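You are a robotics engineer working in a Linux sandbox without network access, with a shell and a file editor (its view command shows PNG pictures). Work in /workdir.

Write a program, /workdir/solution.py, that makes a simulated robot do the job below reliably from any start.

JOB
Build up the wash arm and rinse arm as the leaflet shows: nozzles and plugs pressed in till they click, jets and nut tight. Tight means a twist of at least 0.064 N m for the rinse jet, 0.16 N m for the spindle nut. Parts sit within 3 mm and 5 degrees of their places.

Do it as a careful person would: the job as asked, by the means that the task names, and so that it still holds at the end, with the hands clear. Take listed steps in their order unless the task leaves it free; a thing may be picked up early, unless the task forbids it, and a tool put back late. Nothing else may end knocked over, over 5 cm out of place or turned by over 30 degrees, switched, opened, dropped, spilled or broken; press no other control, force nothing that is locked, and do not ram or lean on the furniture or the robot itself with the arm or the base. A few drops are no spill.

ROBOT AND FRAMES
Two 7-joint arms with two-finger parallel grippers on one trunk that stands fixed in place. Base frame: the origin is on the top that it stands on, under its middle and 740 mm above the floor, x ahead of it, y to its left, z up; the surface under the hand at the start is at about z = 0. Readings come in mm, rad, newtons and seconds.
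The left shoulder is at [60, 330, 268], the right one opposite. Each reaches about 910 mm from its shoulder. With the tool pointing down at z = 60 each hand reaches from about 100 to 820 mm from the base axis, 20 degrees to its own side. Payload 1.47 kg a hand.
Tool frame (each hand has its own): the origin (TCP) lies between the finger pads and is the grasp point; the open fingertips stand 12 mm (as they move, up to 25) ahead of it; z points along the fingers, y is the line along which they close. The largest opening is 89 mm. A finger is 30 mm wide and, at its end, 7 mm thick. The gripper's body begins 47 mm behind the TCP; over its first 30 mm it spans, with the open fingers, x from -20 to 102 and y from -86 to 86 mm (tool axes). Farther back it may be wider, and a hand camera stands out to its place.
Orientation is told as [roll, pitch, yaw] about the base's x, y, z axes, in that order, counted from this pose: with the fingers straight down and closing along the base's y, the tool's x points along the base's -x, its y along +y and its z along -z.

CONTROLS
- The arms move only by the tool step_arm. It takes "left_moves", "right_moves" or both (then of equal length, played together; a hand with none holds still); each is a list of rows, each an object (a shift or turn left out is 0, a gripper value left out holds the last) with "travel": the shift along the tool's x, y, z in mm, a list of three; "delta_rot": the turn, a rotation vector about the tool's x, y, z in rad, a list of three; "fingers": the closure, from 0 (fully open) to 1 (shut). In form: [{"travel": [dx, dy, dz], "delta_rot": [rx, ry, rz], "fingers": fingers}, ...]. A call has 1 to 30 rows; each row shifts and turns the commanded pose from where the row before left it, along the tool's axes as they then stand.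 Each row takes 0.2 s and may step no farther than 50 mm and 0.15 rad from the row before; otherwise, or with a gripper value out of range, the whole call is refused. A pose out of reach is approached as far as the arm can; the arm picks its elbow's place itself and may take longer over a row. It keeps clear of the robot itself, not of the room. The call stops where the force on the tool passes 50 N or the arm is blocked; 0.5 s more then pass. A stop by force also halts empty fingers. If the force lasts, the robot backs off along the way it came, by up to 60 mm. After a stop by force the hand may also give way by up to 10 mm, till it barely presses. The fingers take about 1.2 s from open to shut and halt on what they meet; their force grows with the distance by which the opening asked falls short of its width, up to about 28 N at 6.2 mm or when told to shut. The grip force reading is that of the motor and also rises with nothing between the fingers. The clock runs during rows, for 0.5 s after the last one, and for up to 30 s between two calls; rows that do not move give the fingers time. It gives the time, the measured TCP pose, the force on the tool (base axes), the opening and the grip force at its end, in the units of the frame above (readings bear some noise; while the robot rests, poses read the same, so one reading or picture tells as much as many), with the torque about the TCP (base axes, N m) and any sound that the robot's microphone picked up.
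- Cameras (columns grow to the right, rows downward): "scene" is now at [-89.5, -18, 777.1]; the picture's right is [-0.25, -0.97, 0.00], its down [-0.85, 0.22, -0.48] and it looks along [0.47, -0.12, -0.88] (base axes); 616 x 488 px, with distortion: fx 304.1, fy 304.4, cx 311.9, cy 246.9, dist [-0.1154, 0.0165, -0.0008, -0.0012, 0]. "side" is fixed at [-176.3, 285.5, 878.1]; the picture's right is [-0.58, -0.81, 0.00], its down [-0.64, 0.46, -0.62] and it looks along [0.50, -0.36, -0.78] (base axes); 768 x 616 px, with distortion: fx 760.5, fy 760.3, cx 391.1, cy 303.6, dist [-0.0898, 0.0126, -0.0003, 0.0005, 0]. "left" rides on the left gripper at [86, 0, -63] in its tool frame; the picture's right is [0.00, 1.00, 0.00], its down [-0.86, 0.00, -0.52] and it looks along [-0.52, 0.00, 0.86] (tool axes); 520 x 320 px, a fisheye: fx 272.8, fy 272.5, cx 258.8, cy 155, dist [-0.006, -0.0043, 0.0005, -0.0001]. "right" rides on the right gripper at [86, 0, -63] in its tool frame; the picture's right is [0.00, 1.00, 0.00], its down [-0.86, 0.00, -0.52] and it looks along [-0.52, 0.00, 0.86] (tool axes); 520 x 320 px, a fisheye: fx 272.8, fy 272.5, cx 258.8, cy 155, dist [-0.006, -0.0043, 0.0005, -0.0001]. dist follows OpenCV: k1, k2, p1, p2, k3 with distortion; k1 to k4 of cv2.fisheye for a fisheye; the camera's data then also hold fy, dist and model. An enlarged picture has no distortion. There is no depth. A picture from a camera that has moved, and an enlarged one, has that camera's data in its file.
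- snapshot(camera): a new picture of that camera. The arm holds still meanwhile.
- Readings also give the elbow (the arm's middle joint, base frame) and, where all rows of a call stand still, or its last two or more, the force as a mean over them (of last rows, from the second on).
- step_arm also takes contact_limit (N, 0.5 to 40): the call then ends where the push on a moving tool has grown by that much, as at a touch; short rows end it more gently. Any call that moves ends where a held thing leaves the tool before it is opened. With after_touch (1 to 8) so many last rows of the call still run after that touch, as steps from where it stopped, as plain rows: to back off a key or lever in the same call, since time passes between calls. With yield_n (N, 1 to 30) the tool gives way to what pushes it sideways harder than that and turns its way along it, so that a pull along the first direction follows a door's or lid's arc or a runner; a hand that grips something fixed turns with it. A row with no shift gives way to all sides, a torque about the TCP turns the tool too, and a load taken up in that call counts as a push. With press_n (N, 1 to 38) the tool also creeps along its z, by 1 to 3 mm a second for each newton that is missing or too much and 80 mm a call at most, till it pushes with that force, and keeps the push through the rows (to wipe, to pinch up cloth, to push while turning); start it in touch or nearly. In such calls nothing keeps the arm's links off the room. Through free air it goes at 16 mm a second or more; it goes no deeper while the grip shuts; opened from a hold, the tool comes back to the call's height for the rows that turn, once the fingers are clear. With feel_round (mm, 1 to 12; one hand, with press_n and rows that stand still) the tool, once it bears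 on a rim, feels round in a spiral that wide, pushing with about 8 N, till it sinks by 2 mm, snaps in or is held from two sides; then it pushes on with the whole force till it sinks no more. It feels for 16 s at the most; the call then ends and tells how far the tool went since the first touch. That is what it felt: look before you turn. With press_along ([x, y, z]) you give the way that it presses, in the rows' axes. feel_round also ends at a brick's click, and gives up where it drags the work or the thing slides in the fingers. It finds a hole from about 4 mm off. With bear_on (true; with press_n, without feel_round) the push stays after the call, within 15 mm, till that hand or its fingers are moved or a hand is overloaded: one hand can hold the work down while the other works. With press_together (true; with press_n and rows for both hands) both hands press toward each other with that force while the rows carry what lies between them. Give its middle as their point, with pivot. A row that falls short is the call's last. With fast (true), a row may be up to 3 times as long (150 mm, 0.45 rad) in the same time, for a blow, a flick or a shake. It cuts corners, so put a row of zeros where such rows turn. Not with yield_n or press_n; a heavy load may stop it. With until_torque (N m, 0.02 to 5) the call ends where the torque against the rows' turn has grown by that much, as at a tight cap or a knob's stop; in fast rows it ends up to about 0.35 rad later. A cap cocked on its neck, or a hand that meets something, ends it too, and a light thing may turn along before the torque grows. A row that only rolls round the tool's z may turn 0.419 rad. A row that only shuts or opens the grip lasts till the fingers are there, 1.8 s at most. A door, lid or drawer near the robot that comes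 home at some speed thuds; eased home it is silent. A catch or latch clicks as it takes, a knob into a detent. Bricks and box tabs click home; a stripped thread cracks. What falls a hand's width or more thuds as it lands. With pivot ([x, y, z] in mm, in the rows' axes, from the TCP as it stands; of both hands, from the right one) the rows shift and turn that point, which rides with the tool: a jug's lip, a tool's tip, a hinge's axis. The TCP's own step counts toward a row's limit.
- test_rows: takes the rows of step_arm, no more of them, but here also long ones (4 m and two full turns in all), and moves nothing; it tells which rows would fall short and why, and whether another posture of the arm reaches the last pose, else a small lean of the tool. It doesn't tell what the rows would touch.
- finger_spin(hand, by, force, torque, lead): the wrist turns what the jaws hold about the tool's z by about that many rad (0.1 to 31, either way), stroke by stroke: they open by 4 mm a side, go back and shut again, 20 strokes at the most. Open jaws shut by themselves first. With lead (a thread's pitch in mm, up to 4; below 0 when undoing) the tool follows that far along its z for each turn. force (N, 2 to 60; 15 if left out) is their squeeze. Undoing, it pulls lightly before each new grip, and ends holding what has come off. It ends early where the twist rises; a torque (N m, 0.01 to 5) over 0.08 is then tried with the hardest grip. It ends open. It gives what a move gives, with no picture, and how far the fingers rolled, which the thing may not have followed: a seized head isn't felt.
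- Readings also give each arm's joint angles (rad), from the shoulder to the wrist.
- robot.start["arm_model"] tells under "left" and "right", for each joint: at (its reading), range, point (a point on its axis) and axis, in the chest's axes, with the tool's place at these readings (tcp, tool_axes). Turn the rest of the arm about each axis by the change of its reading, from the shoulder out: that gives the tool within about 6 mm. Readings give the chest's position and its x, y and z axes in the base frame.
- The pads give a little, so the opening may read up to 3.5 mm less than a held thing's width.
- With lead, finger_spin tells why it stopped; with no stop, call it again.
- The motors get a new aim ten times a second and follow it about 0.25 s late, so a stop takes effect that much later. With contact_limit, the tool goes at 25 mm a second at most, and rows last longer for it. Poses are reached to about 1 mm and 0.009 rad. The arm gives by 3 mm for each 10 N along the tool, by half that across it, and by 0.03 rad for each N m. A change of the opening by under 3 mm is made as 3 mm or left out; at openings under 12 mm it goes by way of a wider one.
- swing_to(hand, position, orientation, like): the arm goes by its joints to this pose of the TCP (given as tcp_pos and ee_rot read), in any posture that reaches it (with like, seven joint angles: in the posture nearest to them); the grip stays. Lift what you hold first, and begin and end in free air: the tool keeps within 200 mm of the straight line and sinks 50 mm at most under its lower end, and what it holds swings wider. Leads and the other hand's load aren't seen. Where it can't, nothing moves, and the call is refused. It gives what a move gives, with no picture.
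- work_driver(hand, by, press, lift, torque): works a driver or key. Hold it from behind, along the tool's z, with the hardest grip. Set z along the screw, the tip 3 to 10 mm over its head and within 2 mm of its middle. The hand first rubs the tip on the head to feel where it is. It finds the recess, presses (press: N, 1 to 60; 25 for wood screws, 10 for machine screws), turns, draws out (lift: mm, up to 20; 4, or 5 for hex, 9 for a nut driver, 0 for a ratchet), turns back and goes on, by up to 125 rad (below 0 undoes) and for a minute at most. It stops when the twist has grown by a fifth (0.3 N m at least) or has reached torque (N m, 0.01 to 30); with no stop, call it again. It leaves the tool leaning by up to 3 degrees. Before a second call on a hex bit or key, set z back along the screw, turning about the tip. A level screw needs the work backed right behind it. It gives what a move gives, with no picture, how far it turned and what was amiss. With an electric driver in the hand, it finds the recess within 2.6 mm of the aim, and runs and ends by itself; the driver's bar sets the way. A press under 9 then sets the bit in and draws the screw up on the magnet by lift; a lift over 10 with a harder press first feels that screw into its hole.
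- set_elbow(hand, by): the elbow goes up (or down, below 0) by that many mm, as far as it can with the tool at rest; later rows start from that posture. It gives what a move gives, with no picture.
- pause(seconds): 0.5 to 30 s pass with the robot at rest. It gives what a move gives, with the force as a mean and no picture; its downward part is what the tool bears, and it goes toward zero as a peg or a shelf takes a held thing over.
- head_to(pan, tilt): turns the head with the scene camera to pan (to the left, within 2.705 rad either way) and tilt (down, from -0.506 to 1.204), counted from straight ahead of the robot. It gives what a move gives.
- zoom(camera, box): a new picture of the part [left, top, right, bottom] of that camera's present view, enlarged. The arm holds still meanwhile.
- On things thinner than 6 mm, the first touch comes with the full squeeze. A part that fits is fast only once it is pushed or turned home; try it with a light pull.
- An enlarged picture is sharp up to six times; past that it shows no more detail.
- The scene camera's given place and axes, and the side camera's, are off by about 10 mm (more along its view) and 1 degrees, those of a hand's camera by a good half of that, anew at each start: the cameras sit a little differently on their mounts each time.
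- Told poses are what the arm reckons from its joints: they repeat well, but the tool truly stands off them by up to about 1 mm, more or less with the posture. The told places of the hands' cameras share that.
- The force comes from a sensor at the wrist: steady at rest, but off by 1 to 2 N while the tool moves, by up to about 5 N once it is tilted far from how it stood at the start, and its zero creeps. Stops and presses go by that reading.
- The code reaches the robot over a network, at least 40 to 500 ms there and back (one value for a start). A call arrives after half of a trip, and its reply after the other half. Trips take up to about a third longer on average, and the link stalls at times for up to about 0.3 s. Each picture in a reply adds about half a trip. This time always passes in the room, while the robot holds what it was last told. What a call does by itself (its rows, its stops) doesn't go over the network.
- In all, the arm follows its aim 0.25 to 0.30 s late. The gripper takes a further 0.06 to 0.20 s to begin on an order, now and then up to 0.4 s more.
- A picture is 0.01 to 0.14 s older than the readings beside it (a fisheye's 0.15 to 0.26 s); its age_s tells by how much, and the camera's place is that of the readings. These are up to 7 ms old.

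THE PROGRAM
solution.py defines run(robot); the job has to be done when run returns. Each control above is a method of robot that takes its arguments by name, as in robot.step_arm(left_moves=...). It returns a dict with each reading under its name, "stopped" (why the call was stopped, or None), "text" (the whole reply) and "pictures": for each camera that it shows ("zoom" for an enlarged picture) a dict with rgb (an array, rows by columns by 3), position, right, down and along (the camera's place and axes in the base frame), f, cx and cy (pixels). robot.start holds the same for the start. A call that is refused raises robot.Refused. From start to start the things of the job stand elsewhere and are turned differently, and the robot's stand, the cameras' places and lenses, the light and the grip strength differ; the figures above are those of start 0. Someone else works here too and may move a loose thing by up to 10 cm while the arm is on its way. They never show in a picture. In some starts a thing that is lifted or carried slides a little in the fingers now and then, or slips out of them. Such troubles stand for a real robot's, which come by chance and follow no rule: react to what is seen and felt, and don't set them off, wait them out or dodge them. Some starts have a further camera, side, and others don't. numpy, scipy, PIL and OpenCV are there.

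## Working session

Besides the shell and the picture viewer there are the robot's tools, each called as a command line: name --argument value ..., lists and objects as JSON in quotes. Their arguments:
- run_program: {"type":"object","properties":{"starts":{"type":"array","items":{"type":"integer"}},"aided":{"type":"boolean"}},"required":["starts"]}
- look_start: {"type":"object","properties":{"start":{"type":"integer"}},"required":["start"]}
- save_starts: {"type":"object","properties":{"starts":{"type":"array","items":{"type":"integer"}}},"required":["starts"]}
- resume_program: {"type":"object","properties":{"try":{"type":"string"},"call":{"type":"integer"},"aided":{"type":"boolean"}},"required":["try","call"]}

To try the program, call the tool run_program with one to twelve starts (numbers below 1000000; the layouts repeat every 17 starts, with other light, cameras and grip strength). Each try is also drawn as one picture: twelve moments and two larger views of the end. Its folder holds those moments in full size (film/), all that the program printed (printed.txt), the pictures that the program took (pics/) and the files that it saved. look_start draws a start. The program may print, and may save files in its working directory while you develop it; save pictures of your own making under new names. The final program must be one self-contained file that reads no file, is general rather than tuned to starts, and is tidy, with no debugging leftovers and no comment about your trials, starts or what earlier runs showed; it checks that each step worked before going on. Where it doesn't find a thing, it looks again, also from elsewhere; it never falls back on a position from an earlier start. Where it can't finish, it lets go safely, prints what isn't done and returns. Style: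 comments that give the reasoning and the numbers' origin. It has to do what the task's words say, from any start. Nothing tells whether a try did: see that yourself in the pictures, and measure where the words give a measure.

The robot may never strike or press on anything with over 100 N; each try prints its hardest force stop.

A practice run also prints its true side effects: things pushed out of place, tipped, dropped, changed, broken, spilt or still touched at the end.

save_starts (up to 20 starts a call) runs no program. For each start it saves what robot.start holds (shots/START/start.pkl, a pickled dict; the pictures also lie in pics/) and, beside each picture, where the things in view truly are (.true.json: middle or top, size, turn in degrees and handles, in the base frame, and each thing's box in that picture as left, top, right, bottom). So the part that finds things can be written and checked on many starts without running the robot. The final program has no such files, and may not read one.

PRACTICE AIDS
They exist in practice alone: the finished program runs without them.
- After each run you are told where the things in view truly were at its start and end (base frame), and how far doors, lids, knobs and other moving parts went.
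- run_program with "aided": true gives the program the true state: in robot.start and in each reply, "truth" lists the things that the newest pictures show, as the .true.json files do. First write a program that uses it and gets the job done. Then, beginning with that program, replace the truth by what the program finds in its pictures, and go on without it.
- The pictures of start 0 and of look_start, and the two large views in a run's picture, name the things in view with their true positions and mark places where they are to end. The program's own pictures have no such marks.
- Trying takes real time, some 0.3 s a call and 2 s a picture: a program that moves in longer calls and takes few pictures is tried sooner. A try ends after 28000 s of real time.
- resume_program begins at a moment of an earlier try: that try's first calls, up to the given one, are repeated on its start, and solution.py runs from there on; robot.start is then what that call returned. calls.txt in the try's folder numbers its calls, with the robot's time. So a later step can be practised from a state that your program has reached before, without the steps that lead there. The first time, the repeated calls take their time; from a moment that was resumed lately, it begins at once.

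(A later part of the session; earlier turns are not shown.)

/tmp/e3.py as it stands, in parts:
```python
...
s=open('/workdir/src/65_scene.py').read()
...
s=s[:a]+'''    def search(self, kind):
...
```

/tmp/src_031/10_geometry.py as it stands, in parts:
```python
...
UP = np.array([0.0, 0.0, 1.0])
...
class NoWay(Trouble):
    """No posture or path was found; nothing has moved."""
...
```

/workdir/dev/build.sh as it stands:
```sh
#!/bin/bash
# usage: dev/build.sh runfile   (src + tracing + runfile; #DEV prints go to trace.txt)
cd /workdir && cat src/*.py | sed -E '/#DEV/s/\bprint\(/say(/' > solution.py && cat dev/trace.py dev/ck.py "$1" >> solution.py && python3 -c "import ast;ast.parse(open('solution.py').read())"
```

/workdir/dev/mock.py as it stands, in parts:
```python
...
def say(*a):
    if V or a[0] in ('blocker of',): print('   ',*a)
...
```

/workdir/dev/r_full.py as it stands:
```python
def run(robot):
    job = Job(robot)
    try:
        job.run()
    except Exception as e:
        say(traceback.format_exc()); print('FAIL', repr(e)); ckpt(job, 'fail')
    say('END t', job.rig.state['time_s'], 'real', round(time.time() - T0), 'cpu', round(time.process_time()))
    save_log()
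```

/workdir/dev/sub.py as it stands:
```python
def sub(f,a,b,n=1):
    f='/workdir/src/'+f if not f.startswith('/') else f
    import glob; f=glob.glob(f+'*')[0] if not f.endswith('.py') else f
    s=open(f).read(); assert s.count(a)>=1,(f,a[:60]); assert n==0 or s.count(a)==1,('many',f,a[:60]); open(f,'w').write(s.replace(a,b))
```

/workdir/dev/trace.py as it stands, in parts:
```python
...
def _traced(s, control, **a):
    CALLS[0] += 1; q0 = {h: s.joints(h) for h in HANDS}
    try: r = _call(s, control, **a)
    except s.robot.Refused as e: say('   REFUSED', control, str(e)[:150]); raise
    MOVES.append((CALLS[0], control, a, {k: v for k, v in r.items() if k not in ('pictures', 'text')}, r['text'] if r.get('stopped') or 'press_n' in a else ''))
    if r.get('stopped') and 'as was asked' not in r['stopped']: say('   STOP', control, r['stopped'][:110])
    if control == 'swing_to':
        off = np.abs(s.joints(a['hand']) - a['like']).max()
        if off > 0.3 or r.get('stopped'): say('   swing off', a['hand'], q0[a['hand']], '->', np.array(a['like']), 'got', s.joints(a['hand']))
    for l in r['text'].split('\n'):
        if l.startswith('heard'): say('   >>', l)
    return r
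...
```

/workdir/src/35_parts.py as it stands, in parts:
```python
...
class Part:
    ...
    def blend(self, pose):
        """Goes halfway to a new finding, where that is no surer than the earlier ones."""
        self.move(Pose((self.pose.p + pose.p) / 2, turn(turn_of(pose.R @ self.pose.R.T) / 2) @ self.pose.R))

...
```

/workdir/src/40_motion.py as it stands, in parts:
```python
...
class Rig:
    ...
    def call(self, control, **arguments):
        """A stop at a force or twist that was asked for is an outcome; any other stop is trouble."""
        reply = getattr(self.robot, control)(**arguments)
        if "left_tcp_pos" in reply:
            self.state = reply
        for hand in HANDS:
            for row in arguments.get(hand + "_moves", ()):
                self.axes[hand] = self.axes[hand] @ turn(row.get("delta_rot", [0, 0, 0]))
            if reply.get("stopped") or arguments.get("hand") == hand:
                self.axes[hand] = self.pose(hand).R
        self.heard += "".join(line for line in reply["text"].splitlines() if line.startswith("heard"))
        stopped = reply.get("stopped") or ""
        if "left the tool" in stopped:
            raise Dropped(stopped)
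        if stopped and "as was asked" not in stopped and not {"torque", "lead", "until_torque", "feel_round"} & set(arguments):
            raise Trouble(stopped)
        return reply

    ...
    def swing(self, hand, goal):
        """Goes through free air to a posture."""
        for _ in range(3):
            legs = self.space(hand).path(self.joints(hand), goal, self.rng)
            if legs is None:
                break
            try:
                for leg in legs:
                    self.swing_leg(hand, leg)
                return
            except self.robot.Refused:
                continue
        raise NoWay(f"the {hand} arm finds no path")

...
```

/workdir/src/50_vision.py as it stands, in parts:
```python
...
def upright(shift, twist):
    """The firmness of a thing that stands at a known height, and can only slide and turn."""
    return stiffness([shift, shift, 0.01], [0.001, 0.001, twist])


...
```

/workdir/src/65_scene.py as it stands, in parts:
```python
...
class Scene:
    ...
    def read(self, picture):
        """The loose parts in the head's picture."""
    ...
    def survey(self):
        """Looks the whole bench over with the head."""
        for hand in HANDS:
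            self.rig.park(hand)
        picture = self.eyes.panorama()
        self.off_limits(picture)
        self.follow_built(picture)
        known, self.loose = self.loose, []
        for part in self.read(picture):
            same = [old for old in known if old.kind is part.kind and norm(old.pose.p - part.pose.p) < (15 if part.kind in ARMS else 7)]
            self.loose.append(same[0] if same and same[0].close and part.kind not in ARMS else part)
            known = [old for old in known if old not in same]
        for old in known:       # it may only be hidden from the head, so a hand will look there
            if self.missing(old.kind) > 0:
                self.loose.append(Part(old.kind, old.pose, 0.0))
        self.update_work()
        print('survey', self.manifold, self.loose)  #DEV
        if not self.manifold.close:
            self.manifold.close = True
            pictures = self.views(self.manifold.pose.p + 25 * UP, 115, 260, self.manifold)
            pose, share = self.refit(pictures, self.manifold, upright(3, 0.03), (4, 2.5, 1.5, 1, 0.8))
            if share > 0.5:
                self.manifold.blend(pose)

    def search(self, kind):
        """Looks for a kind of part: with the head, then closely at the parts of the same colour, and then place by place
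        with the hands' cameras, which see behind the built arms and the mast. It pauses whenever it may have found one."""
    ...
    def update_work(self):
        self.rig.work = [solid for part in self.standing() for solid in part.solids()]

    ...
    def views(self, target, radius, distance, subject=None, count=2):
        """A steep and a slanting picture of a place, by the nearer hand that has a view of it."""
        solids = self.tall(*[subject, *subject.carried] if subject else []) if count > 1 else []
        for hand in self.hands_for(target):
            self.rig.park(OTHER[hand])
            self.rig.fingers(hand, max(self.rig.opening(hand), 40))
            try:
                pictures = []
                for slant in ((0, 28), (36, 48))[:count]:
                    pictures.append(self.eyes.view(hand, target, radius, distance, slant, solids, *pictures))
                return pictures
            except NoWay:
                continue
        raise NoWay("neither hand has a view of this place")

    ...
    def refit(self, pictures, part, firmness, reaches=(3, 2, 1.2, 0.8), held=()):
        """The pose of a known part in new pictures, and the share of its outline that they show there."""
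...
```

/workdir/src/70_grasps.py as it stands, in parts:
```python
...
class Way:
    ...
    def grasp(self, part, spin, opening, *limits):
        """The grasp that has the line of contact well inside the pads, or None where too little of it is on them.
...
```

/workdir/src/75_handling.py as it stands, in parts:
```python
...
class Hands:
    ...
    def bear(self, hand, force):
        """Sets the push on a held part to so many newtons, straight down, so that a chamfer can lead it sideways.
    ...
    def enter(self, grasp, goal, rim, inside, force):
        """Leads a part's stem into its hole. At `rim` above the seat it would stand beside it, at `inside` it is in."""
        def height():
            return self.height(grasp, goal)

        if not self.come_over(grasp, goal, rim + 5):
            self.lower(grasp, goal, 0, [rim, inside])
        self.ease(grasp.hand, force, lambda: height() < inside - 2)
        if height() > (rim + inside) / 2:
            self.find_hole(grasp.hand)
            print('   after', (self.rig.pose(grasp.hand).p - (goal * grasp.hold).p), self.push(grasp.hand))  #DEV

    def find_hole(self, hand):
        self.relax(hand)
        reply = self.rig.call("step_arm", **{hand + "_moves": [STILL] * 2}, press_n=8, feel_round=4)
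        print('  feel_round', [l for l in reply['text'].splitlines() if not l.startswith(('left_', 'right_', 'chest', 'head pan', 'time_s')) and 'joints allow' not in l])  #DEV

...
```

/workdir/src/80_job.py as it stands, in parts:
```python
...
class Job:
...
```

```bash
cd /workdir; python3 - <<'EOF'
exec(open('/workdir/dev/sub.py').read())
sub('75', """            self.find_hole(grasp.hand)
""", """            self.find_hole(grasp.hand)
            self.bear(grasp.hand, force)
""")
sub('65', """            self.manifold.close = True
            pictures = self.views(self.manifold.pose.p + 25 * UP, 115, 260, self.manifold)
            pose, share = self.refit(pictures, self.manifold, upright(3, 0.03), (4, 2.5, 1.5, 1, 0.8))
            if share > 0.5:
                self.manifold.blend(pose)
""", """            self.manifold.close = True
            with suppress(NoWay):
                pictures = self.views(self.manifold.pose.p + 25 * UP, 115, 260, self.manifold)
                pose, share = self.refit(pictures, self.manifold, upright(3, 0.03), (4, 2.5, 1.5, 1, 0.8))
                if share > 0.5:
                    self.manifold.blend(pose)
                    self.update_work()
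""")
sub('40', """        reply = getattr(self.robot, control)(**arguments)
""", """        try:
            reply = getattr(self.robot, control)(**arguments)
        except self.robot.Refused as refusal:
            raise NoWay(f"{control} was refused: {refusal}") from refusal
""")
sub('40', """            except self.robot.Refused:
                continue
""", """            except NoWay:
                continue
""")
sub('40', """            except self.robot.Refused:
                if longest < 0.2:""", """            except NoWay:
                if longest < 0.2:""")
sub('/workdir/dev/trace.py', "    except s.robot.Refused as e: say('   REFUSED', control, str(e)[:150]); raise\n", "    except NoWay as e: say('   REFUSED', control, str(e)[:150]); raise\n    except Trouble as e:\n        r = s.state; MOVES.append((CALLS[0], control, a, {k: v for k, v in r.items() if k not in ('pictures', 'text')}, r.get('text', ''))); say('   STOP!', control, str(e)[:110]); raise\n")
open('/workdir/src/90_main.py','w').write('''

def run(robot):
    Job(robot).run()
''')
EOF
cat dev/mock.py | head -80; dev/build.sh dev/r_full.py; (OMP_NUM_THREADS=1 python3 dev/mock.py 0 3 > /tmp/m1.txt 2>&1 & OMP_NUM_THREADS=1 python3 dev/mock.py 7 11 > /tmp/m2.txt 2>&1; wait); tail -5 /tmp/m1.txt /tmp/m2.txt
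```

```text
# kinematic mock: python3 dev/mock.py layout...   (tests planning and job logic only)
import glob,sys,time,json,re,traceback
src=''.join(open(f).read() for f in sorted(glob.glob('/workdir/src/*.py')))
src='\n'.join(l for l in src.split('\n') if not ('#DEV' in l and ('.index' in l or 'ckpt' in l)))
V='-v' in sys.argv
exec(re.sub(r'\bprint\((.*#DEV)',r'say(\1',src))
np.set_printoptions(precision=1,suppress=True,linewidth=170)
def say(*a):
    if V or a[0] in ('blocker of',): print('   ',*a)
class Refused(Exception): pass
class Robot:
    Refused=Refused
    def __init__(s):
        s.q={h:PARKING[2].copy() for h in HANDS}; s.w={h:88.7 for h in HANDS}; s.t=0; s.start=s.reply(); s.job=None; s.calls=0
    def reply(s,stopped=None,text='',**k):
        r=dict(text=text,stopped=stopped,**k)
        for h in HANDS:
            T=tool_pose(h,s.q[h]); r[h+'_tcp_pos']=T.p; r[h+'_ee_rot']=Rotation.from_matrix(T.R@TOOL_DOWN).as_euler('xyz'); r[h+'_joint angles']=s.q[h]; r[h+'_gripper_width']=s.w[h]; r[h+'_contact_force']=[0,0,0]; r[h+'_gripper_force']=0
        return r
    def swing_to(s,hand,like,**k): s.t+=1.5+np.abs(s.q[hand]-like).max(); s.calls+=1; s.q[hand]=np.array(like); return s.reply()
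    def finger_spin(s,**k): s.t+=80; return s.reply('rose to the torque',**{'fingers rolled':34})
    def step_arm(s,**k):
        s.calls+=1
        for h in HANDS:
            rows=k.get(h+'_moves',[]); s.t+=0.2*len(rows)+0.45
            for row in rows:
                T=tool_pose(h,s.q[h]); assert norm(np.array(row.get('travel',[0,0,0.])))<=50 and (norm(np.array(row.get('delta_rot',[0,0,0.])))<=0.15 or 'travel' not in row)
                if 'fingers' in row:
                    g=s.job.hands.grip[h]; s.w[h]=max(88.7*(1-row['fingers']),g.width if g else 0); continue
                if row==STILL: continue
                p=follow(h,s.q[h],T*Pose(row.get('travel',[0,0,0]),turn(row.get('delta_rot',[0,0,0]))))
                if p is None: raise RuntimeError('row fails '+h+str(s.q[h]))
                s.q[h]=p[-1]
        return s.reply(text='heard: snap' if 'left_moves' in k and 'right_moves' in k else '')
K={k.name:k for k in SMALL_KINDS+ARMS}
def layout(n,rng):
    T=json.load(open(f'/workdir/shots/{n}/pics/000_scene.true.json'))['things']; parts=[]
    m=[t for t in T if 'manifold' in t['name']][0]; bench=Pose([320,-50,0] if n==4 else m['centre'][:2]+[0])
    for t in T:
        if t['name'] in K:
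            k=K[t['name']]; R=about_z(np.radians(t['yaw']))@turn(np.radians(t['tilt'])*np.eye(3)[0 if k in ARMS else 1]); h=k.points[:,2]
            p=Pose(np.array(t['centre'])-R@[0,0,(h.min()+h.max())/2],R)
            if t['tilt'] in (0,90,180) and k not in ARMS: p=rest_on(k,R,p.p,min((0,8,10),key=lambda f:abs(f-p(k.points)[:,2].min())))
            parts.append(Part(k,p))
    return bench,Part(MANIFOLD,Pose(m['centre'][:2]+[0],about_z(np.radians(-5 if n==4 else 0))),close=True),parts
def trial(n):
    rng=np.random.default_rng(n); robot=Robot(); bench,man,parts=layout(n%17,rng)
    def init(s,rig): s.rig=rig; s.head=None
    Eyes.__init__=init; Eyes.find_bench=lambda s:s.set_bench(bench); Eyes.calibrate=lambda s:None
    Eyes.shoot=lambda s,name,t,r:Picture(np.zeros((4,4,3),np.float32),s.rig.pose(name)*Pose(CAMERA_AT,CAMERA_AXES),100,[2,2])
    def survey(s):
        if s.manifold: return
        s.manifold=man; s.loose=parts; s.update_work()
        for k in (NUT,JET,JET,JET,JET):
            while 1:
                p=bench([rng.uniform(-190,90),rng.uniform(-410,-150),0]); f=s.floor(p); lying=k is JET and rng.random()<0.3
                a=Part(k,rest_on(k,about_z(rng.uniform(0,7))@about_y(np.pi/2*lying),p,f))
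                if f<=8 and apart(np.concatenate([x.skin(4) for x in a.solids()]),[x for o in parts for x in o.solids()]+s.fixtures[:-2]+man.solids(),4) and apart(a.pose(k.points),s.fixtures[-2:],-0.1): parts.append(a); break
    def inspect(s,place):
        s.views(place,55,185)
        for p in s.loose: p.close|=norm(level(p.pose.p-place))<45 and p.kind not in ARMS
    Scene.survey=survey; Scene.inspect=inspect; Scene.refit=lambda s,pics,part,*a,**k:(part.pose,1.0)
    Hands.centre=lambda s,g,t:None; Hands.is_fast=lambda s,h:True
    def ease(s,hand,most,done=lambda:False):
        if not done(): s.bear(hand,4)
        return done()
    Hands.ease=ease
    globals()['fit']=lambda v,f,start,*a:(start,1.0,None)
    moves=[]; rel=Hands.relocate
    def relocate(s,g,goal): moves.append(f"{g.hand[0]}:{g.part.kind.name.split()[-1]}{g.part.tilt():.0f}>{abs(g.way.tilt):.0f}p{g.way.pitch}{'E' if g.way.by_ends else 'S'*(g.width!=g.part.kind.width)}"); rel(s,g,goal)
    Hands.relocate=relocate
    job=Job(robot); robot.job=job; job.set_up(); t0=time.time(); res='ok'
    try:
        for seat in job.seats:
            t1=time.time(); say('==',seat); job.mount(seat)
            if time.time()-t1>25: moves.append(f'[{seat} {time.time()-t1:.0f}s]')
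    except Exception as e:
        res=f'FAIL at {seat}: {e!r}'
        if not isinstance(e,Trouble) or V: traceback.print_exc()
    Hands.relocate=rel; globals().update(job=job,seat=seat)tail: option used in invalid context -- 5
```

```bash
cd /workdir; tail -n 5 /tmp/m1.txt; tail -n 5 /tmp/m2.txt; cp -r src /tmp/src_032
```

```text
0 ok cpu 44 sim 2082 calls 804 l:nozzle90>90p0E r:nozzle90>0p-60 l:nozzle90>90p0 l:nozzle90>0p-60 l:nozzle90>0p-60 l:nozzle90>90p0E l:nozzle90>0p34 l:nozzle90>90p0 l:nozzle90>0p-60 r:nozzle90>0p-60 r:jet90>0p-60
3 ok cpu 45 sim 2097 calls 819 r:sleeve0>0p0 l:nozzle0>0p0 r:bush180>110p-40 r:bush110>90p0 r:bush90>0p-60 l:nozzle90>90p0 l:nozzle90>0p30 l:nozzle90>90p0E l:nozzle90>0p-60 l:nozzle99>90p0 l:nozzle90>0p-60 l:nozzle90>90p15 l:nozzle90>0p30 l:plug0>0p0 l:jet90>0p-60
7 ok cpu 52 sim 2293 calls 907 r:sleeve0>0p0 l:nozzle90>90p0 r:nut0>0p0 r:jet0>0p0 r:jet0>0p15 l:nozzle90>0p-60 l:nozzle90>90p0E l:nozzle90>0p-60 l:nozzle90>90p15 l:nozzle90>0p34 l:nozzle90>0p-60 l:nozzle90>90p0 l:nozzle90>0p30 l:plug99>90p0 l:plug90>0p-56 l:plug90>0p30 r:jet90>0p-60
    blocker of nozzle[327.9 365.   11.5] t58 a-155 s1.00 : plug[314.  387.   17.8] t0 a-48 s1.00
11 ok cpu 50 sim 2254 calls 894 r:bush0>0p0 r:sleeve0>0p0 r:jet0>0p0 r:jet90>0p-60 r:jet90>0p-56 l:nozzle90>0p-60 l:nozzle90>0p-56 l:nozzle90>0p-48 l:nozzle90>90p-15 l:nozzle90>0p34 l:nozzle90>90p0E l:nozzle90>0p34 l:plug0>0p-15 l:nozzle58>0p-60 l:plug90>90p0 l:plug90>0p-60
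```

run_program --starts '[34,35,37,38,40,41,43,45,46,48,49,50]' --aided true

```text
start 34: the program ran to its end; ended at 2800 s after 1557 calls; force stops 0; side effects: none; picture: runs/032_start34/film.png
truly, at the start (base frame, mm): arm manifold middle [370.0, -100.0, 77.0], turned -90.0 degrees; seal ring middle [315.0, 25.0, 12.0], turned 90.0 degrees; thrust washer middle [405.0, 25.0, 12.0], turned 90.0 degrees; wash arm middle [496.0, -14.0, 29.0], turned -90.0 degrees; bearing bush middle [232.0, 39.0, 24.0], turned 179.0 degrees; spacer sleeve middle [234.0, -116.0, 16.0], turned -29.0 degrees; rinse arm middle [178.0, -152.0, 9.0], turned 92.0 degrees; top washer middle [294.0, -523.0, 4.0], turned -58.0 degrees; wash nozzle middle [229.0, 252.0, 11.0], turned 171.0 degrees; wash nozzle middle [243.0, 152.0, 19.0], turned 9.0 degrees; wash nozzle middle [269.0, 99.0, 19.0], turned -69.0 degrees; wash nozzle middle [310.0, 279.0, 11.0], turned 55.0 degrees; wash nozzle middle [362.0, 297.0, 11.0], turned 164.0 degrees; wash nozzle middle [418.0, 273.0, 11.0], turned 90.0 degrees; end plug middle [192.0, 98.0, 13.0], turned -68.0 degrees; end plug middle [266.0, 201.0, 21.0], turned -86.0 degrees
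truly, at the end (base frame, mm): arm manifold middle [370.0, -100.0, 77.0], turned -90.0 degrees; seal ring middle [369.0, -100.0, 43.0], turned 117.0 degrees; thrust washer middle [370.0, -100.0, 52.0], turned 60.0 degrees; wash arm middle [369.0, -100.0, 69.0], turned 90.0 degrees; bearing bush middle [370.0, -100.0, 76.0], turned 179.0 degrees; spacer sleeve middle [370.0, -100.0, 99.0], turned 179.0 degrees; rinse arm middle [370.0, -100.0, 116.0], turned 180.0 degrees; top washer middle [370.0, -99.0, 128.0], turned 3.0 degrees; wash nozzle middle [370.0, -160.0, 79.0], turned -165.0 degrees; wash nozzle middle [369.0, 0.0, 79.0], turned 77.0 degrees; wash nozzle middle [369.0, -40.0, 80.0], turned 75.0 degrees; wash nozzle middle [370.0, -200.0, 79.0], turned 25.0 degrees; wash nozzle middle [370.0, -240.0, 79.0], turned 30.0 degrees; wash nozzle middle [368.0, 40.0, 79.0], turned -45.0 degrees; end plug middle [370.0, -281.0, 79.0], turned -128.0 degrees; end plug middle [368.0, 81.0, 79.0], turned -84.0 degrees
wash nozzle at +60 mm: stopped in row 1 (left hand): the held thing left the tool; the commanded pose is now the measured one
wash nozzle at +60 mm: stopped (left hand): the held thing left the tool; the commanded pose is now the measured one
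wash nozzle at +140 mm: the wash nozzle isn't where it should be
The wash arm and the rinse arm are built up.

start 35: the program ran to its end; ended at 1796 s after 1346 calls; force stops 0; side effects: none; picture: runs/032_start35/film.png
truly, at the start (base frame, mm): arm manifold middle [320.0, 50.0, 77.0], turned -90.0 degrees; seal ring middle [355.0, 189.0, 12.0], turned 163.0 degrees; thrust washer middle [177.0, 189.0, 12.0], turned 176.0 degrees; wash arm middle [445.0, 150.0, 29.0], turned -90.0 degrees; bearing bush middle [207.0, -57.0, 24.0], turned -95.0 degrees; spacer sleeve middle [340.0, -75.0, 16.0], turned 90.0 degrees; rinse arm middle [132.0, 13.0, 14.0], turned 83.0 degrees; top washer middle [369.0, -207.0, 12.0], turned -127.0 degrees; wash nozzle middle [195.0, 243.0, 19.0], turned -59.0 degrees; wash nozzle middle [166.0, 375.0, 19.0], turned 46.0 degrees; wash nozzle middle [220.0, 339.0, 19.0], turned -21.0 degrees; wash nozzle middle [368.0, 420.0, 11.0], turned 158.0 degrees; wash nozzle middle [315.0, 298.0, 23.0], turned 90.0 degrees; wash nozzle middle [167.0, 302.0, 19.0], turned -139.0 degrees; end plug middle [306.0, 405.0, 13.0], turned 135.0 degrees; end plug middle [222.0, 426.0, 13.0], turned -128.0 degrees
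truly, at the end (base frame, mm): arm manifold middle [320.0, 50.0, 77.0], turned -90.0 degrees; seal ring middle [320.0, 50.0, 43.0], turned 131.0 degrees; thrust washer middle [319.0, 50.0, 52.0], turned 141.0 degrees; wash arm middle [319.0, 50.0, 69.0], turned 91.0 degrees; bearing bush middle [319.0, 50.0, 76.0], turned -26.0 degrees; spacer sleeve middle [406.0, -115.0, 16.0], turned 87.0 degrees; rinse arm middle [131.0, 13.0, 14.0], turned 83.0 degrees; top washer middle [369.0, -207.0, 12.0], turned -127.0 degrees; wash nozzle middle [318.0, 110.0, 79.0], turned 46.0 degrees; wash nozzle middle [170.0, 377.0, 19.0], turned 26.0 degrees; wash nozzle middle [320.0, -10.0, 79.0], turned 110.0 degrees; wash nozzle middle [368.0, 420.0, 11.0], turned 158.0 degrees; wash nozzle middle [317.0, 150.0, 79.0], turned -119.0 degrees; wash nozzle middle [316.0, 190.0, 79.0], turned 87.0 degrees; end plug middle [306.0, 405.0, 13.0], turned 135.0 degrees; end plug middle [222.0, 426.0, 13.0], turned -128.0 degrees
bearing bush: the fingers didn't shut on the bearing bush
wash nozzle at -100 mm: the fingers didn't shut on the wash nozzle
wash nozzle at -100 mm: the fingers didn't shut on the wash nozzle
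wash nozzle at -100 mm: the fingers didn't shut on the wash nozzle
wash nozzle at -100 mm: the fingers didn't shut on the wash nozzle
wash nozzle at -100 mm: the fingers didn't shut on the wash nozzle
wash nozzle at -100 mm: the fingers didn't shut on the wash nozzle
wash nozzle at -100 mm: the fingers didn't shut on the wash nozzle
wash nozzle at -100 mm: the fingers didn't shut on the wash nozzle
Not done: wash nozzle at -100 mm, wash nozzle at -140 mm, end plug at -180 mm, end plug at +180 mm, spacer sleeve, rinse arm, rinse jet at +70 mm, rinse jet at -70 mm, rinse jet at +135 mm, rinse jet at -135 mm, top washer, spindle nut

start 37: the program ran to its end; ended at 2730 s after 1353 calls; force stops 0; side effects: none; picture: runs/032_start37/film.png
truly, at the start (base frame, mm): arm manifold middle [370.0, 0.0, 77.0], turned -90.0 degrees; seal ring middle [315.0, 125.0, 12.0], turned 90.0 degrees; thrust washer middle [405.0, 125.0, 12.0], turned 90.0 degrees; wash arm middle [505.0, 92.0, 29.0], turned 88.0 degrees; bearing bush middle [139.0, -90.0, 16.0], turned 26.0 degrees; spacer sleeve middle [389.0, -100.0, 16.0], turned -75.0 degrees; rinse arm middle [183.0, 115.0, 15.0], turned -112.0 degrees; top washer middle [379.0, -391.0, 4.0], turned 56.0 degrees; wash nozzle middle [310.0, 300.0, 23.0], turned 90.0 degrees; wash nozzle middle [422.0, 355.0, 11.0], turned -55.0 degrees; wash nozzle middle [365.0, 197.0, 23.0], turned -2.0 degrees; wash nozzle middle [347.0, 336.0, 19.0], turned 19.0 degrees; wash nozzle middle [280.0, 396.0, 11.0], turned -170.0 degrees; wash nozzle middle [294.0, 349.0, 12.0], turned 51.0 degrees; end plug middle [359.0, 387.0, 13.0], turned -82.0 degrees; end plug middle [420.0, 248.0, 23.0], turned 90.0 degrees
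truly, at the end (base frame, mm): arm manifold middle [370.0, 1.0, 77.0], turned -90.0 degrees; seal ring middle [370.0, 1.0, 43.0], turned 92.0 degrees; thrust washer middle [369.0, 1.0, 52.0], turned 92.0 degrees; wash arm middle [369.0, 0.0, 69.0], turned 90.0 degrees; bearing bush middle [369.0, 1.0, 76.0], turned 0.0 degrees; spacer sleeve middle [370.0, 1.0, 99.0], turned -43.0 degrees; rinse arm middle [370.0, 1.0, 116.0], turned 1.0 degrees; top washer middle [370.0, 1.0, 128.0], turned 178.0 degrees; wash nozzle middle [368.0, 100.0, 79.0], turned 91.0 degrees; wash nozzle middle [368.0, 140.0, 79.0], turned -91.0 degrees; wash nozzle middle [368.0, 60.0, 80.0], turned 29.0 degrees; wash nozzle middle [369.0, -60.0, 79.0], turned -9.0 degrees; wash nozzle middle [370.0, -140.0, 79.0], turned -154.0 degrees; wash nozzle middle [370.0, -100.0, 79.0], turned 25.0 degrees; end plug middle [367.0, 181.0, 79.0], turned -81.0 degrees; end plug middle [370.0, -181.0, 79.0], turned 61.0 degrees
The wash arm and the rinse arm are built up.

start 38: the program ran to its end; ended at 2587 s after 1473 calls; force stops 0; side effects: none; picture: runs/032_start38/film.png
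truly, at the start (base frame, mm): arm manifold middle [304.0, -63.0, 77.0], turned 175.0 degrees; seal ring middle [265.0, 75.0, 12.0], turned 90.0 degrees; thrust washer middle [355.0, 75.0, 12.0], turned 90.0 degrees; wash arm middle [445.0, 50.0, 29.0], turned -90.0 degrees; bearing bush middle [195.0, 79.0, 24.0], turned -104.0 degrees; spacer sleeve middle [340.0, -175.0, 16.0], turned 90.0 degrees; rinse arm middle [190.0, -130.0, 25.0], turned -90.0 degrees; top washer middle [255.0, -206.0, 12.0], turned -107.0 degrees; wash nozzle middle [260.0, 250.0, 23.0], turned 90.0 degrees; wash nozzle middle [329.0, 310.0, 11.0], turned 118.0 degrees; wash nozzle middle [247.0, 322.0, 11.0], turned -173.0 degrees; wash nozzle middle [193.0, 317.0, 11.0], turned -24.0 degrees; wash nozzle middle [203.0, 140.0, 19.0], turned 161.0 degrees; wash nozzle middle [281.0, 320.0, 10.0], turned 119.0 degrees; end plug middle [383.0, 339.0, 13.0], turned 105.0 degrees; end plug middle [188.0, 227.0, 21.0], turned 34.0 degrees
truly, at the end (base frame, mm): arm manifold middle [303.0, -63.0, 77.0], turned 175.0 degrees; seal ring middle [303.0, -63.0, 43.0], turned 116.0 degrees; thrust washer middle [303.0, -63.0, 52.0], turned 86.0 degrees; wash arm middle [302.0, -63.0, 69.0], turned -94.0 degrees; bearing bush middle [302.0, -63.0, 76.0], turned -111.0 degrees; spacer sleeve middle [303.0, -63.0, 99.0], turned 53.0 degrees; rinse arm middle [303.0, -63.0, 116.0], turned 176.0 degrees; top washer middle [303.0, -63.0, 128.0], turned -111.0 degrees; wash nozzle middle [309.0, 37.0, 79.0], turned -168.0 degrees; wash nozzle middle [297.0, -123.0, 79.0], turned 57.0 degrees; wash nozzle middle [291.0, -203.0, 79.0], turned -34.0 degrees; wash nozzle middle [313.0, 76.0, 79.0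], turned -110.0 degrees; wash nozzle middle [306.0, -3.0, 79.0], turned 160.0 degrees; wash nozzle middle [294.0, -163.0, 79.0], turned -111.0 degrees; end plug middle [316.0, 117.0, 79.0], turned 102.0 degrees; end plug middle [288.0, -244.0, 79.0], turned -28.0 degrees
The wash arm and the rinse arm are built up.

start 40: the program ran to its end; ended at 2981 s after 1748 calls; force stops 0; side effects: none; picture: runs/032_start40/film.png
truly, at the start (base frame, mm): arm manifold middle [370.0, -50.0, 77.0], turned -90.0 degrees; seal ring middle [252.0, 78.0, 12.0], turned 18.0 degrees; thrust washer middle [334.0, 74.0, 12.0], turned 177.0 degrees; wash arm middle [495.0, 50.0, 29.0], turned -90.0 degrees; bearing bush middle [177.0, 3.0, 16.0], turned 30.0 degrees; spacer sleeve middle [384.0, -156.0, 16.0], turned 9.0 degrees; rinse arm middle [240.0, -130.0, 25.0], turned -90.0 degrees; top washer middle [258.0, -349.0, 12.0], turned 79.0 degrees; wash nozzle middle [264.0, 244.0, 18.0], turned -24.0 degrees; wash nozzle middle [241.0, 140.0, 18.0], turned -67.0 degrees; wash nozzle middle [274.0, 302.0, 11.0], turned -141.0 degrees; wash nozzle middle [189.0, 112.0, 11.0], turned 142.0 degrees; wash nozzle middle [337.0, 290.0, 18.0], turned -141.0 degrees; wash nozzle middle [202.0, 161.0, 18.0], turned -93.0 degrees; end plug middle [260.0, 184.0, 21.0], turned -100.0 degrees; end plug middle [438.0, 339.0, 13.0], turned 136.0 degrees
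truly, at the end (base frame, mm): arm manifold middle [370.0, -50.0, 77.0], turned -90.0 degrees; seal ring middle [369.0, -50.0, 43.0], turned 81.0 degrees; thrust washer middle [369.0, -49.0, 52.0], turned 178.0 degrees; wash arm middle [369.0, -50.0, 69.0], turned -89.0 degrees; bearing bush middle [370.0, -49.0, 76.0], turned 66.0 degrees; spacer sleeve middle [370.0, -50.0, 99.0], turned 98.0 degrees; rinse arm middle [370.0, -50.0, 116.0], turned 0.0 degrees; top washer middle [370.0, -49.0, 128.0], turned -102.0 degrees; wash nozzle middle [368.0, 50.0, 79.0], turned 135.0 degrees; wash nozzle middle [370.0, -150.0, 79.0], turned 105.0 degrees; wash nozzle middle [370.0, -110.0, 79.0], turned 122.0 degrees; wash nozzle middle [368.0, 10.0, 79.0], turned 46.0 degrees; wash nozzle middle [368.0, 90.0, 79.0], turned 169.0 degrees; wash nozzle middle [371.0, -190.0, 79.0], turned -135.0 degrees; end plug middle [367.0, 131.0, 79.0], turned -6.0 degrees; end plug middle [371.0, -231.0, 79.0], turned 109.0 degrees
seal ring: the seal ring isn't round the spindle
wash nozzle at +60 mm: the left arm has no room for a straight move
wash nozzle at +60 mm: the left arm has no room for a straight move
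end plug at +180 mm: the right arm has no posture for this
end plug at +180 mm: the right arm has no posture for this
end plug at +180 mm: the right arm has no posture for this
end plug at +180 mm: the right arm has no posture for this
end plug at +180 mm: the right arm has no posture for this
end plug at +180 mm: the right arm has no posture for this
The wash arm and the rinse arm are built up.

start 41: the program ran to its end; ended at 2874 s after 1691 calls; force stops 1, the hardest at 50 N; side effects: none; picture: runs/032_start41/film.png
truly, at the start (base frame, mm): arm manifold middle [320.0, 0.0, 77.0], turned -90.0 degrees; seal ring middle [196.0, 135.0, 12.0], turned 34.0 degrees; thrust washer middle [328.0, 113.0, 12.0], turned -4.0 degrees; wash arm middle [445.0, 100.0, 29.0], turned -90.0 degrees; bearing bush middle [247.0, -131.0, 24.0], turned 173.0 degrees; spacer sleeve middle [340.0, -125.0, 16.0], turned 90.0 degrees; rinse arm middle [190.0, -80.0, 25.0], turned -90.0 degrees; top washer middle [407.0, -316.0, 12.0], turned 105.0 degrees; wash nozzle middle [198.0, 325.0, 19.0], turned -39.0 degrees; wash nozzle middle [169.0, 251.0, 19.0], turned -24.0 degrees; wash nozzle middle [373.0, 247.0, 23.0], turned 52.0 degrees; wash nozzle middle [269.0, 152.0, 19.0], turned -2.0 degrees; wash nozzle middle [225.0, 212.0, 19.0], turned 94.0 degrees; wash nozzle middle [312.0, 387.0, 11.0], turned -168.0 degrees; end plug middle [289.0, 346.0, 14.0], turned -176.0 degrees; end plug middle [355.0, 360.0, 12.0], turned 4.0 degrees
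truly, at the end (base frame, mm): arm manifold middle [319.0, 2.0, 77.0], turned -91.0 degrees; seal ring middle [319.0, 2.0, 43.0], turned 63.0 degrees; thrust washer middle [319.0, 2.0, 52.0], turned -35.0 degrees; wash arm middle [318.0, 2.0, 69.0], turned 91.0 degrees; bearing bush middle [318.0, 2.0, 76.0], turned 85.0 degrees; spacer sleeve middle [319.0, 2.0, 99.0], turned 116.0 degrees; rinse arm middle [319.0, 2.0, 116.0], turned -1.0 degrees; top washer middle [319.0, 2.0, 128.0], turned 162.0 degrees; wash nozzle middle [319.0, -98.0, 79.0], turned 56.0 degrees; wash nozzle middle [319.0, -58.0, 79.0], turned 3.0 degrees; wash nozzle middle [317.0, 102.0, 79.0], turned 23.0 degrees; wash nozzle middle [317.0, 62.0, 79.0], turned -21.0 degrees; wash nozzle middle [316.0, 142.0, 79.0], turned 105.0 degrees; wash nozzle middle [320.0, -138.0, 79.0], turned 33.0 degrees; end plug middle [321.0, -179.0, 79.0], turned -85.0 degrees; end plug middle [316.0, 183.0, 79.0], turned 49.0 degrees
end plug at -180 mm: the end plug has slid in the fingers
rinse jet at -135 mm: the right arm finds no path
rinse jet at -135 mm: the fingers didn't shut on the rinse jet
The wash arm and the rinse arm are built up.

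start 43: the program ran to its end; ended at 3306 s after 1916 calls; force stops 0; side effects: none; picture: runs/032_start43/film.png
truly, at the start (base frame, mm): arm manifold middle [370.0, 0.0, 77.0], turned -90.0 degrees; seal ring middle [315.0, 125.0, 12.0], turned 90.0 degrees; thrust washer middle [405.0, 125.0, 12.0], turned 90.0 degrees; wash arm middle [495.0, 100.0, 29.0], turned -90.0 degrees; bearing bush middle [337.0, -129.0, 24.0], turned 45.0 degrees; spacer sleeve middle [437.0, -122.0, 16.0], turned -107.0 degrees; rinse arm middle [186.0, -75.0, 18.0], turned -120.0 degrees; top washer middle [316.0, -345.0, 10.0], turned 43.0 degrees; wash nozzle middle [272.0, 307.0, 19.0], turned -131.0 degrees; wash nozzle middle [433.0, 355.0, 11.0], turned -48.0 degrees; wash nozzle middle [258.0, 260.0, 18.0], turned 25.0 degrees; wash nozzle middle [249.0, 216.0, 19.0], turned 39.0 degrees; wash nozzle middle [233.0, 299.0, 19.0], turned -93.0 degrees; wash nozzle middle [307.0, 354.0, 10.0], turned 38.0 degrees; end plug middle [384.0, 379.0, 13.0], turned 60.0 degrees; end plug middle [144.0, 195.0, 13.0], turned -104.0 degrees
truly, at the end (base frame, mm): arm manifold middle [370.0, -1.0, 77.0], turned -91.0 degrees; seal ring middle [370.0, -1.0, 43.0], turned 120.0 degrees; thrust washer middle [369.0, -1.0, 52.0], turned 119.0 degrees; wash arm middle [370.0, -1.0, 69.0], turned -90.0 degrees; bearing bush middle [369.0, -1.0, 76.0], turned 103.0 degrees; spacer sleeve middle [369.0, -1.0, 99.0], turned -89.0 degrees; rinse arm middle [370.0, -1.0, 116.0], turned -1.0 degrees; top washer middle [369.0, 0.0, 128.0], turned 99.0 degrees; wash nozzle middle [369.0, -141.0, 79.0], turned 94.0 degrees; wash nozzle middle [369.0, -61.0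, 79.0], turned -135.0 degrees; wash nozzle middle [370.0, 99.0, 79.0], turned 75.0 degrees; wash nozzle middle [370.0, 139.0, 79.0], turned 47.0 degrees; wash nozzle middle [369.0, -101.0, 79.0], turned -13.0 degrees; wash nozzle middle [370.0, 59.0, 79.0], turned 35.0 degrees; end plug middle [370.0, 180.0, 79.0], turned 30.0 degrees; end plug middle [369.0, -182.0, 79.0], turned 15.0 degrees
end plug at -180 mm: the fingers didn't shut on the end plug
rinse arm: the manifold isn't where it was
rinse jet at +70 mm: the rinse jet came tight too early
rinse jet at -135 mm: the rinse jet isn't where it should be
rinse jet at -135 mm: the rinse jet isn't where it should be
The wash arm and the rinse arm are built up.

start 45: the program ran to its end; ended at 3564 s after 2079 calls; force stops 0; side effects: none; picture: runs/032_start45/film.png
truly, at the start (base frame, mm): arm manifold middle [370.0, 0.0, 77.0], turned -90.0 degrees; seal ring middle [311.0, 145.0, 12.0], turned 89.0 degrees; thrust washer middle [405.0, 125.0, 12.0], turned 90.0 degrees; wash arm middle [495.0, 100.0, 29.0], turned -90.0 degrees; bearing bush middle [315.0, -125.0, 24.0], turned 90.0 degrees; spacer sleeve middle [369.0, -111.0, 16.0], turned -132.0 degrees; rinse arm middle [181.0, -24.0, 15.0], turned -66.0 degrees; top washer middle [172.0, -235.0, 4.0], turned -165.0 degrees; wash nozzle middle [229.0, 235.0, 18.0], turned 25.0 degrees; wash nozzle middle [252.0, 152.0, 18.0], turned 79.0 degrees; wash nozzle middle [227.0, 320.0, 19.0], turned 68.0 degrees; wash nozzle middle [359.0, 363.0, 11.0], turned -82.0 degrees; wash nozzle middle [270.0, 391.0, 11.0], turned -23.0 degrees; wash nozzle middle [330.0, 366.0, 10.0], turned -155.0 degrees; end plug middle [413.0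, 359.0, 12.0], turned -172.0 degrees; end plug middle [315.0, 387.0, 13.0], turned -48.0 degrees
truly, at the end (base frame, mm): arm manifold middle [370.0, 0.0, 77.0], turned -90.0 degrees; seal ring middle [370.0, 0.0, 43.0], turned 58.0 degrees; thrust washer middle [369.0, 0.0, 52.0], turned 90.0 degrees; wash arm middle [369.0, 1.0, 69.0], turned -91.0 degrees; bearing bush middle [369.0, 0.0, 76.0], turned 49.0 degrees; spacer sleeve middle [369.0, 0.0, 99.0], turned -125.0 degrees; rinse arm middle [370.0, 0.0, 116.0], turned 0.0 degrees; top washer middle [370.0, 0.0, 128.0], turned -75.0 degrees; wash nozzle middle [370.0, 101.0, 79.0], turned -136.0 degrees; wash nozzle middle [370.0, 61.0, 79.0], turned -105.0 degrees; wash nozzle middle [371.0, 141.0, 79.0], turned -111.0 degrees; wash nozzle middle [368.0, -99.0, 79.0], turned -137.0 degrees; wash nozzle middle [368.0, -59.0, 79.0], turned -119.0 degrees; wash nozzle middle [367.0, -139.0, 79.0], turned -158.0 degrees; end plug middle [371.0, 182.0, 79.0], turned -166.0 degrees; end plug middle [367.0, -180.0, 79.0], turned -136.0 degrees
wash nozzle at -140 mm: the wash nozzle isn't where it should be
wash nozzle at -140 mm: no wash nozzle is to be had
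wash nozzle at -140 mm: no wash nozzle is to be had
The wash arm and the rinse arm are built up.

start 46: the program ran to its end; ended at 3202 s after 1688 calls; force stops 0; side effects: none; picture: runs/032_start46/film.png
truly, at the start (base frame, mm): arm manifold middle [370.0, 50.0, 77.0], turned -90.0 degrees; seal ring middle [270.0, 186.0, 12.0], turned -79.0 degrees; thrust washer middle [405.0, 175.0, 12.0], turned 90.0 degrees; wash arm middle [495.0, 150.0, 29.0], turned -90.0 degrees; bearing bush middle [402.0, -69.0, 24.0], turned -138.0 degrees; spacer sleeve middle [179.0, 6.0, 8.0], turned -131.0 degrees; rinse arm middle [240.0, -30.0, 25.0], turned -90.0 degrees; top washer middle [340.0, -364.0, 4.0], turned -4.0 degrees; wash nozzle middle [286.0, 377.0, 18.0], turned -7.0 degrees; wash nozzle middle [184.0, 242.0, 10.0], turned 127.0 degrees; wash nozzle middle [310.0, 246.0, 23.0], turned 90.0 degrees; wash nozzle middle [261.0, 323.0, 18.0], turned 72.0 degrees; wash nozzle middle [244.0, 256.0, 19.0], turned 163.0 degrees; wash nozzle middle [427.0, 385.0, 18.0], turned -150.0 degrees; end plug middle [432.0, 445.0, 13.0], turned -119.0 degrees; end plug middle [240.0, 389.0, 21.0], turned 63.0 degrees
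truly, at the end (base frame, mm): arm manifold middle [370.0, 50.0, 77.0], turned -90.0 degrees; seal ring middle [371.0, 50.0, 43.0], turned -110.0 degrees; thrust washer middle [370.0, 50.0, 52.0], turned -88.0 degrees; wash arm middle [369.0, 50.0, 69.0], turned -90.0 degrees; bearing bush middle [370.0, 50.0, 76.0], turned -145.0 degrees; spacer sleeve middle [370.0, 50.0, 99.0], turned -102.0 degrees; rinse arm middle [370.0, 50.0, 116.0], turned 0.0 degrees; top washer middle [371.0, 50.0, 128.0], turned 86.0 degrees; wash nozzle middle [370.0, -90.0, 79.0], turned 44.0 degrees; wash nozzle middle [370.0, -10.0, 79.0], turned -40.0 degrees; wash nozzle middle [369.0, 110.0, 79.0], turned 3.0 degrees; wash nozzle middle [369.0, 190.0, 79.0], turned -171.0 degrees; wash nozzle middle [369.0, 150.0, 79.0], turned 74.0 degrees; wash nozzle middle [370.0, -50.0, 80.0], turned 104.0 degrees; end plug middle [370.0, -131.0, 79.0], turned 180.0 degrees; end plug middle [369.0, 231.0, 79.0], turned -88.0 degrees
wash arm: the fingers didn't shut on the wash nozzle
wash arm: stopped (left hand): the held thing left the tool; the commanded pose is now the measured one
wash nozzle at +60 mm: stopped (left hand): the held thing left the tool; the commanded pose is now the measured one
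wash nozzle at +60 mm: stopped in row 7 (left hand): the held thing left the tool; the commanded pose is now the measured one
wash nozzle at -60 mm: the left arm has no room for a straight move
The wash arm and the rinse arm are built up.

start 48: the program ran to its end; ended at 3039 s after 1662 calls; force stops 0; side effects: none; picture: runs/032_start48/film.png
truly, at the start (base frame, mm): arm manifold middle [370.0, 0.0, 77.0], turned -90.0 degrees; seal ring middle [315.0, 125.0, 12.0], turned 90.0 degrees; thrust washer middle [237.0, 113.0, 12.0], turned 169.0 degrees; wash arm middle [495.0, 100.0, 29.0], turned -90.0 degrees; bearing bush middle [315.0, -125.0, 24.0], turned 90.0 degrees; spacer sleeve middle [390.0, -125.0, 16.0], turned 90.0 degrees; rinse arm middle [193.0, 47.0, 20.0], turned -116.0 degrees; top washer middle [264.0, -201.0, 12.0], turned -11.0 degrees; wash nozzle middle [291.0, 408.0, 10.0], turned 109.0 degrees; wash nozzle middle [214.0, 257.0, 19.0], turned -10.0 degrees; wash nozzle middle [245.0, 259.0, 19.0], turned 163.0 degrees; wash nozzle middle [257.0, 384.0, 10.0], turned -106.0 degrees; wash nozzle middle [394.0, 397.0, 11.0], turned 146.0 degrees; wash nozzle middle [393.0, 158.0, 19.0], turned -95.0 degrees; end plug middle [400.0, 339.0, 21.0], turned 65.0 degrees; end plug middle [307.0, 387.0, 13.0], turned 83.0 degrees
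truly, at the end (base frame, mm): arm manifold middle [369.0, 0.0, 77.0], turned -90.0 degrees; seal ring middle [369.0, 0.0, 43.0], turned 122.0 degrees; thrust washer middle [369.0, 0.0, 52.0], turned -130.0 degrees; wash arm middle [369.0, 1.0, 69.0], turned -89.0 degrees; bearing bush middle [369.0, 1.0, 76.0], turned 67.0 degrees; spacer sleeve middle [369.0, 0.0, 99.0], turned 57.0 degrees; rinse arm middle [369.0, 0.0, 116.0], turned 180.0 degrees; top washer middle [370.0, 1.0, 128.0], turned 19.0 degrees; wash nozzle middle [370.0, -139.0, 80.0], turned -75.0 degrees; wash nozzle middle [368.0, 141.0, 79.0], turned -50.0 degrees; wash nozzle middle [369.0, -59.0, 79.0], turned -168.0 degrees; wash nozzle middle [370.0, -99.0, 79.0], turned -13.0 degrees; wash nozzle middle [368.0, 101.0, 79.0], turned -155.0 degrees; wash nozzle middle [368.0, 61.0, 79.0], turned -75.0 degrees; end plug middle [370.0, -180.0, 79.0], turned 157.0 degrees; end plug middle [367.0, 182.0, 79.0], turned -103.0 degrees
wash nozzle at +60 mm: the fingers didn't shut on the wash nozzle
The wash arm and the rinse arm are built up.

start 49: the program ran to its end; ended at 2530 s after 1350 calls; force stops 0; side effects: none; picture: runs/032_start49/film.png
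truly, at the start (base frame, mm): arm manifold middle [370.0, 0.0, 77.0], turned -90.0 degrees; seal ring middle [315.0, 125.0, 12.0], turned 90.0 degrees; thrust washer middle [405.0, 125.0, 12.0], turned 90.0 degrees; wash arm middle [495.0, 100.0, 29.0], turned -90.0 degrees; bearing bush middle [315.0, -125.0, 24.0], turned 90.0 degrees; spacer sleeve middle [390.0, -125.0, 16.0], turned 90.0 degrees; rinse arm middle [240.0, -80.0, 25.0], turned -90.0 degrees; top washer middle [454.0, -345.0, 10.0], turned -88.0 degrees; wash nozzle middle [259.0, 330.0, 19.0], turned 0.0 degrees; wash nozzle middle [224.0, 310.0, 19.0], turned 42.0 degrees; wash nozzle middle [210.0, 263.0, 19.0], turned -81.0 degrees; wash nozzle middle [343.0, 370.0, 11.0], turned 170.0 degrees; wash nozzle middle [365.0, 248.0, 23.0], turned 90.0 degrees; wash nozzle middle [375.0, 380.0, 10.0], turned -26.0 degrees; end plug middle [241.0, 215.0, 21.0], turned 111.0 degrees; end plug middle [300.0, 355.0, 13.0], turned -149.0 degrees
truly, at the end (base frame, mm): arm manifold middle [370.0, 0.0, 77.0], turned -90.0 degrees; seal ring middle [370.0, 0.0, 43.0], turned 89.0 degrees; thrust washer middle [370.0, 0.0, 52.0], turned 91.0 degrees; wash arm middle [369.0, 0.0, 69.0], turned -90.0 degrees; bearing bush middle [370.0, 0.0, 76.0], turned 52.0 degrees; spacer sleeve middle [370.0, 0.0, 99.0], turned 120.0 degrees; rinse arm middle [370.0, 0.0, 116.0], turned 0.0 degrees; top washer middle [370.0, 0.0, 128.0], turned -51.0 degrees; wash nozzle middle [369.0, -60.0, 79.0], turned -44.0 degrees; wash nozzle middle [370.0, 140.0, 80.0], turned -20.0 degrees; wash nozzle middle [370.0, 100.0, 80.0], turned 114.0 degrees; wash nozzle middle [369.0, -100.0, 79.0], turned 77.0 degrees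; wash nozzle middle [370.0, 60.0, 80.0], turned -121.0 degrees; wash nozzle middle [369.0, -140.0, 80.0], turned 178.0 degrees; end plug middle [369.0, -181.0, 79.0], turned 51.0 degrees; end plug middle [370.0, 181.0, 79.0], turned -154.0 degrees
The wash arm and the rinse arm are built up.

start 50: the program ran to its end; ended at 3220 s after 1808 calls; force stops 0; side effects: none; picture: runs/032_start50/film.png
truly, at the start (base frame, mm): arm manifold middle [320.0, -50.0, 77.0], turned -90.0 degrees; seal ring middle [302.0, 77.0, 12.0], turned -87.0 degrees; thrust washer middle [167.0, 82.0, 12.0], turned -105.0 degrees; wash arm middle [445.0, 50.0, 29.0], turned -90.0 degrees; bearing bush middle [265.0, -175.0, 24.0], turned 90.0 degrees; spacer sleeve middle [340.0, -175.0, 16.0], turned 90.0 degrees; rinse arm middle [183.0, -12.0, 25.0], turned 80.0 degrees; top washer middle [195.0, -273.0, 12.0], turned -130.0 degrees; wash nozzle middle [282.0, 332.0, 11.0], turned -61.0 degrees; wash nozzle middle [171.0, 177.0, 19.0], turned 42.0 degrees; wash nozzle middle [335.0, 339.0, 10.0], turned -154.0 degrees; wash nozzle middle [353.0, 317.0, 10.0], turned 77.0 degrees; wash nozzle middle [370.0, 200.0, 23.0], turned 3.0 degrees; wash nozzle middle [220.0, 238.0, 19.0], turned 73.0 degrees; end plug middle [223.0, 341.0, 13.0], turned 85.0 degrees; end plug middle [227.0, 186.0, 21.0], turned 53.0 degrees
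truly, at the end (base frame, mm): arm manifold middle [320.0, -50.0, 77.0], turned -90.0 degrees; seal ring middle [320.0, -50.0, 43.0], turned -58.0 degrees; thrust washer middle [320.0, -50.0, 52.0], turned -75.0 degrees; wash arm middle [319.0, -50.0, 69.0], turned -89.0 degrees; bearing bush middle [320.0, -50.0, 76.0], turned -67.0 degrees; spacer sleeve middle [320.0, -50.0, 99.0], turned 92.0 degrees; rinse arm middle [320.0, -49.0, 116.0], turned -179.0 degrees; top washer middle [320.0, -50.0, 128.0], turned 51.0 degrees; wash nozzle middle [320.0, -110.0, 79.0], turned -132.0 degrees; wash nozzle middle [318.0, 50.0, 80.0], turned -75.0 degrees; wash nozzle middle [321.0, -190.0, 79.0], turned 75.0 degrees; wash nozzle middle [321.0, -150.0, 79.0], turned -72.0 degrees; wash nozzle middle [319.0, 10.0, 80.0], turned 33.0 degrees; wash nozzle middle [318.0, 90.0, 79.0], turned -76.0 degrees; end plug middle [317.0, 131.0, 79.0], turned -158.0 degrees; end plug middle [322.0, -231.0, 79.0], turned 22.0 degrees
bearing bush: the fingers didn't shut on the bearing bush
wash nozzle at -60 mm: stopped (left hand): the arm was blocked (arm near the robot's body); the commanded pose is now the measured one
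rinse jet at -70 mm: the fingers didn't shut on the rinse jet
rinse jet at -70 mm: the fingers didn't shut on the rinse jet
The wash arm and the rinse arm are built up.
```

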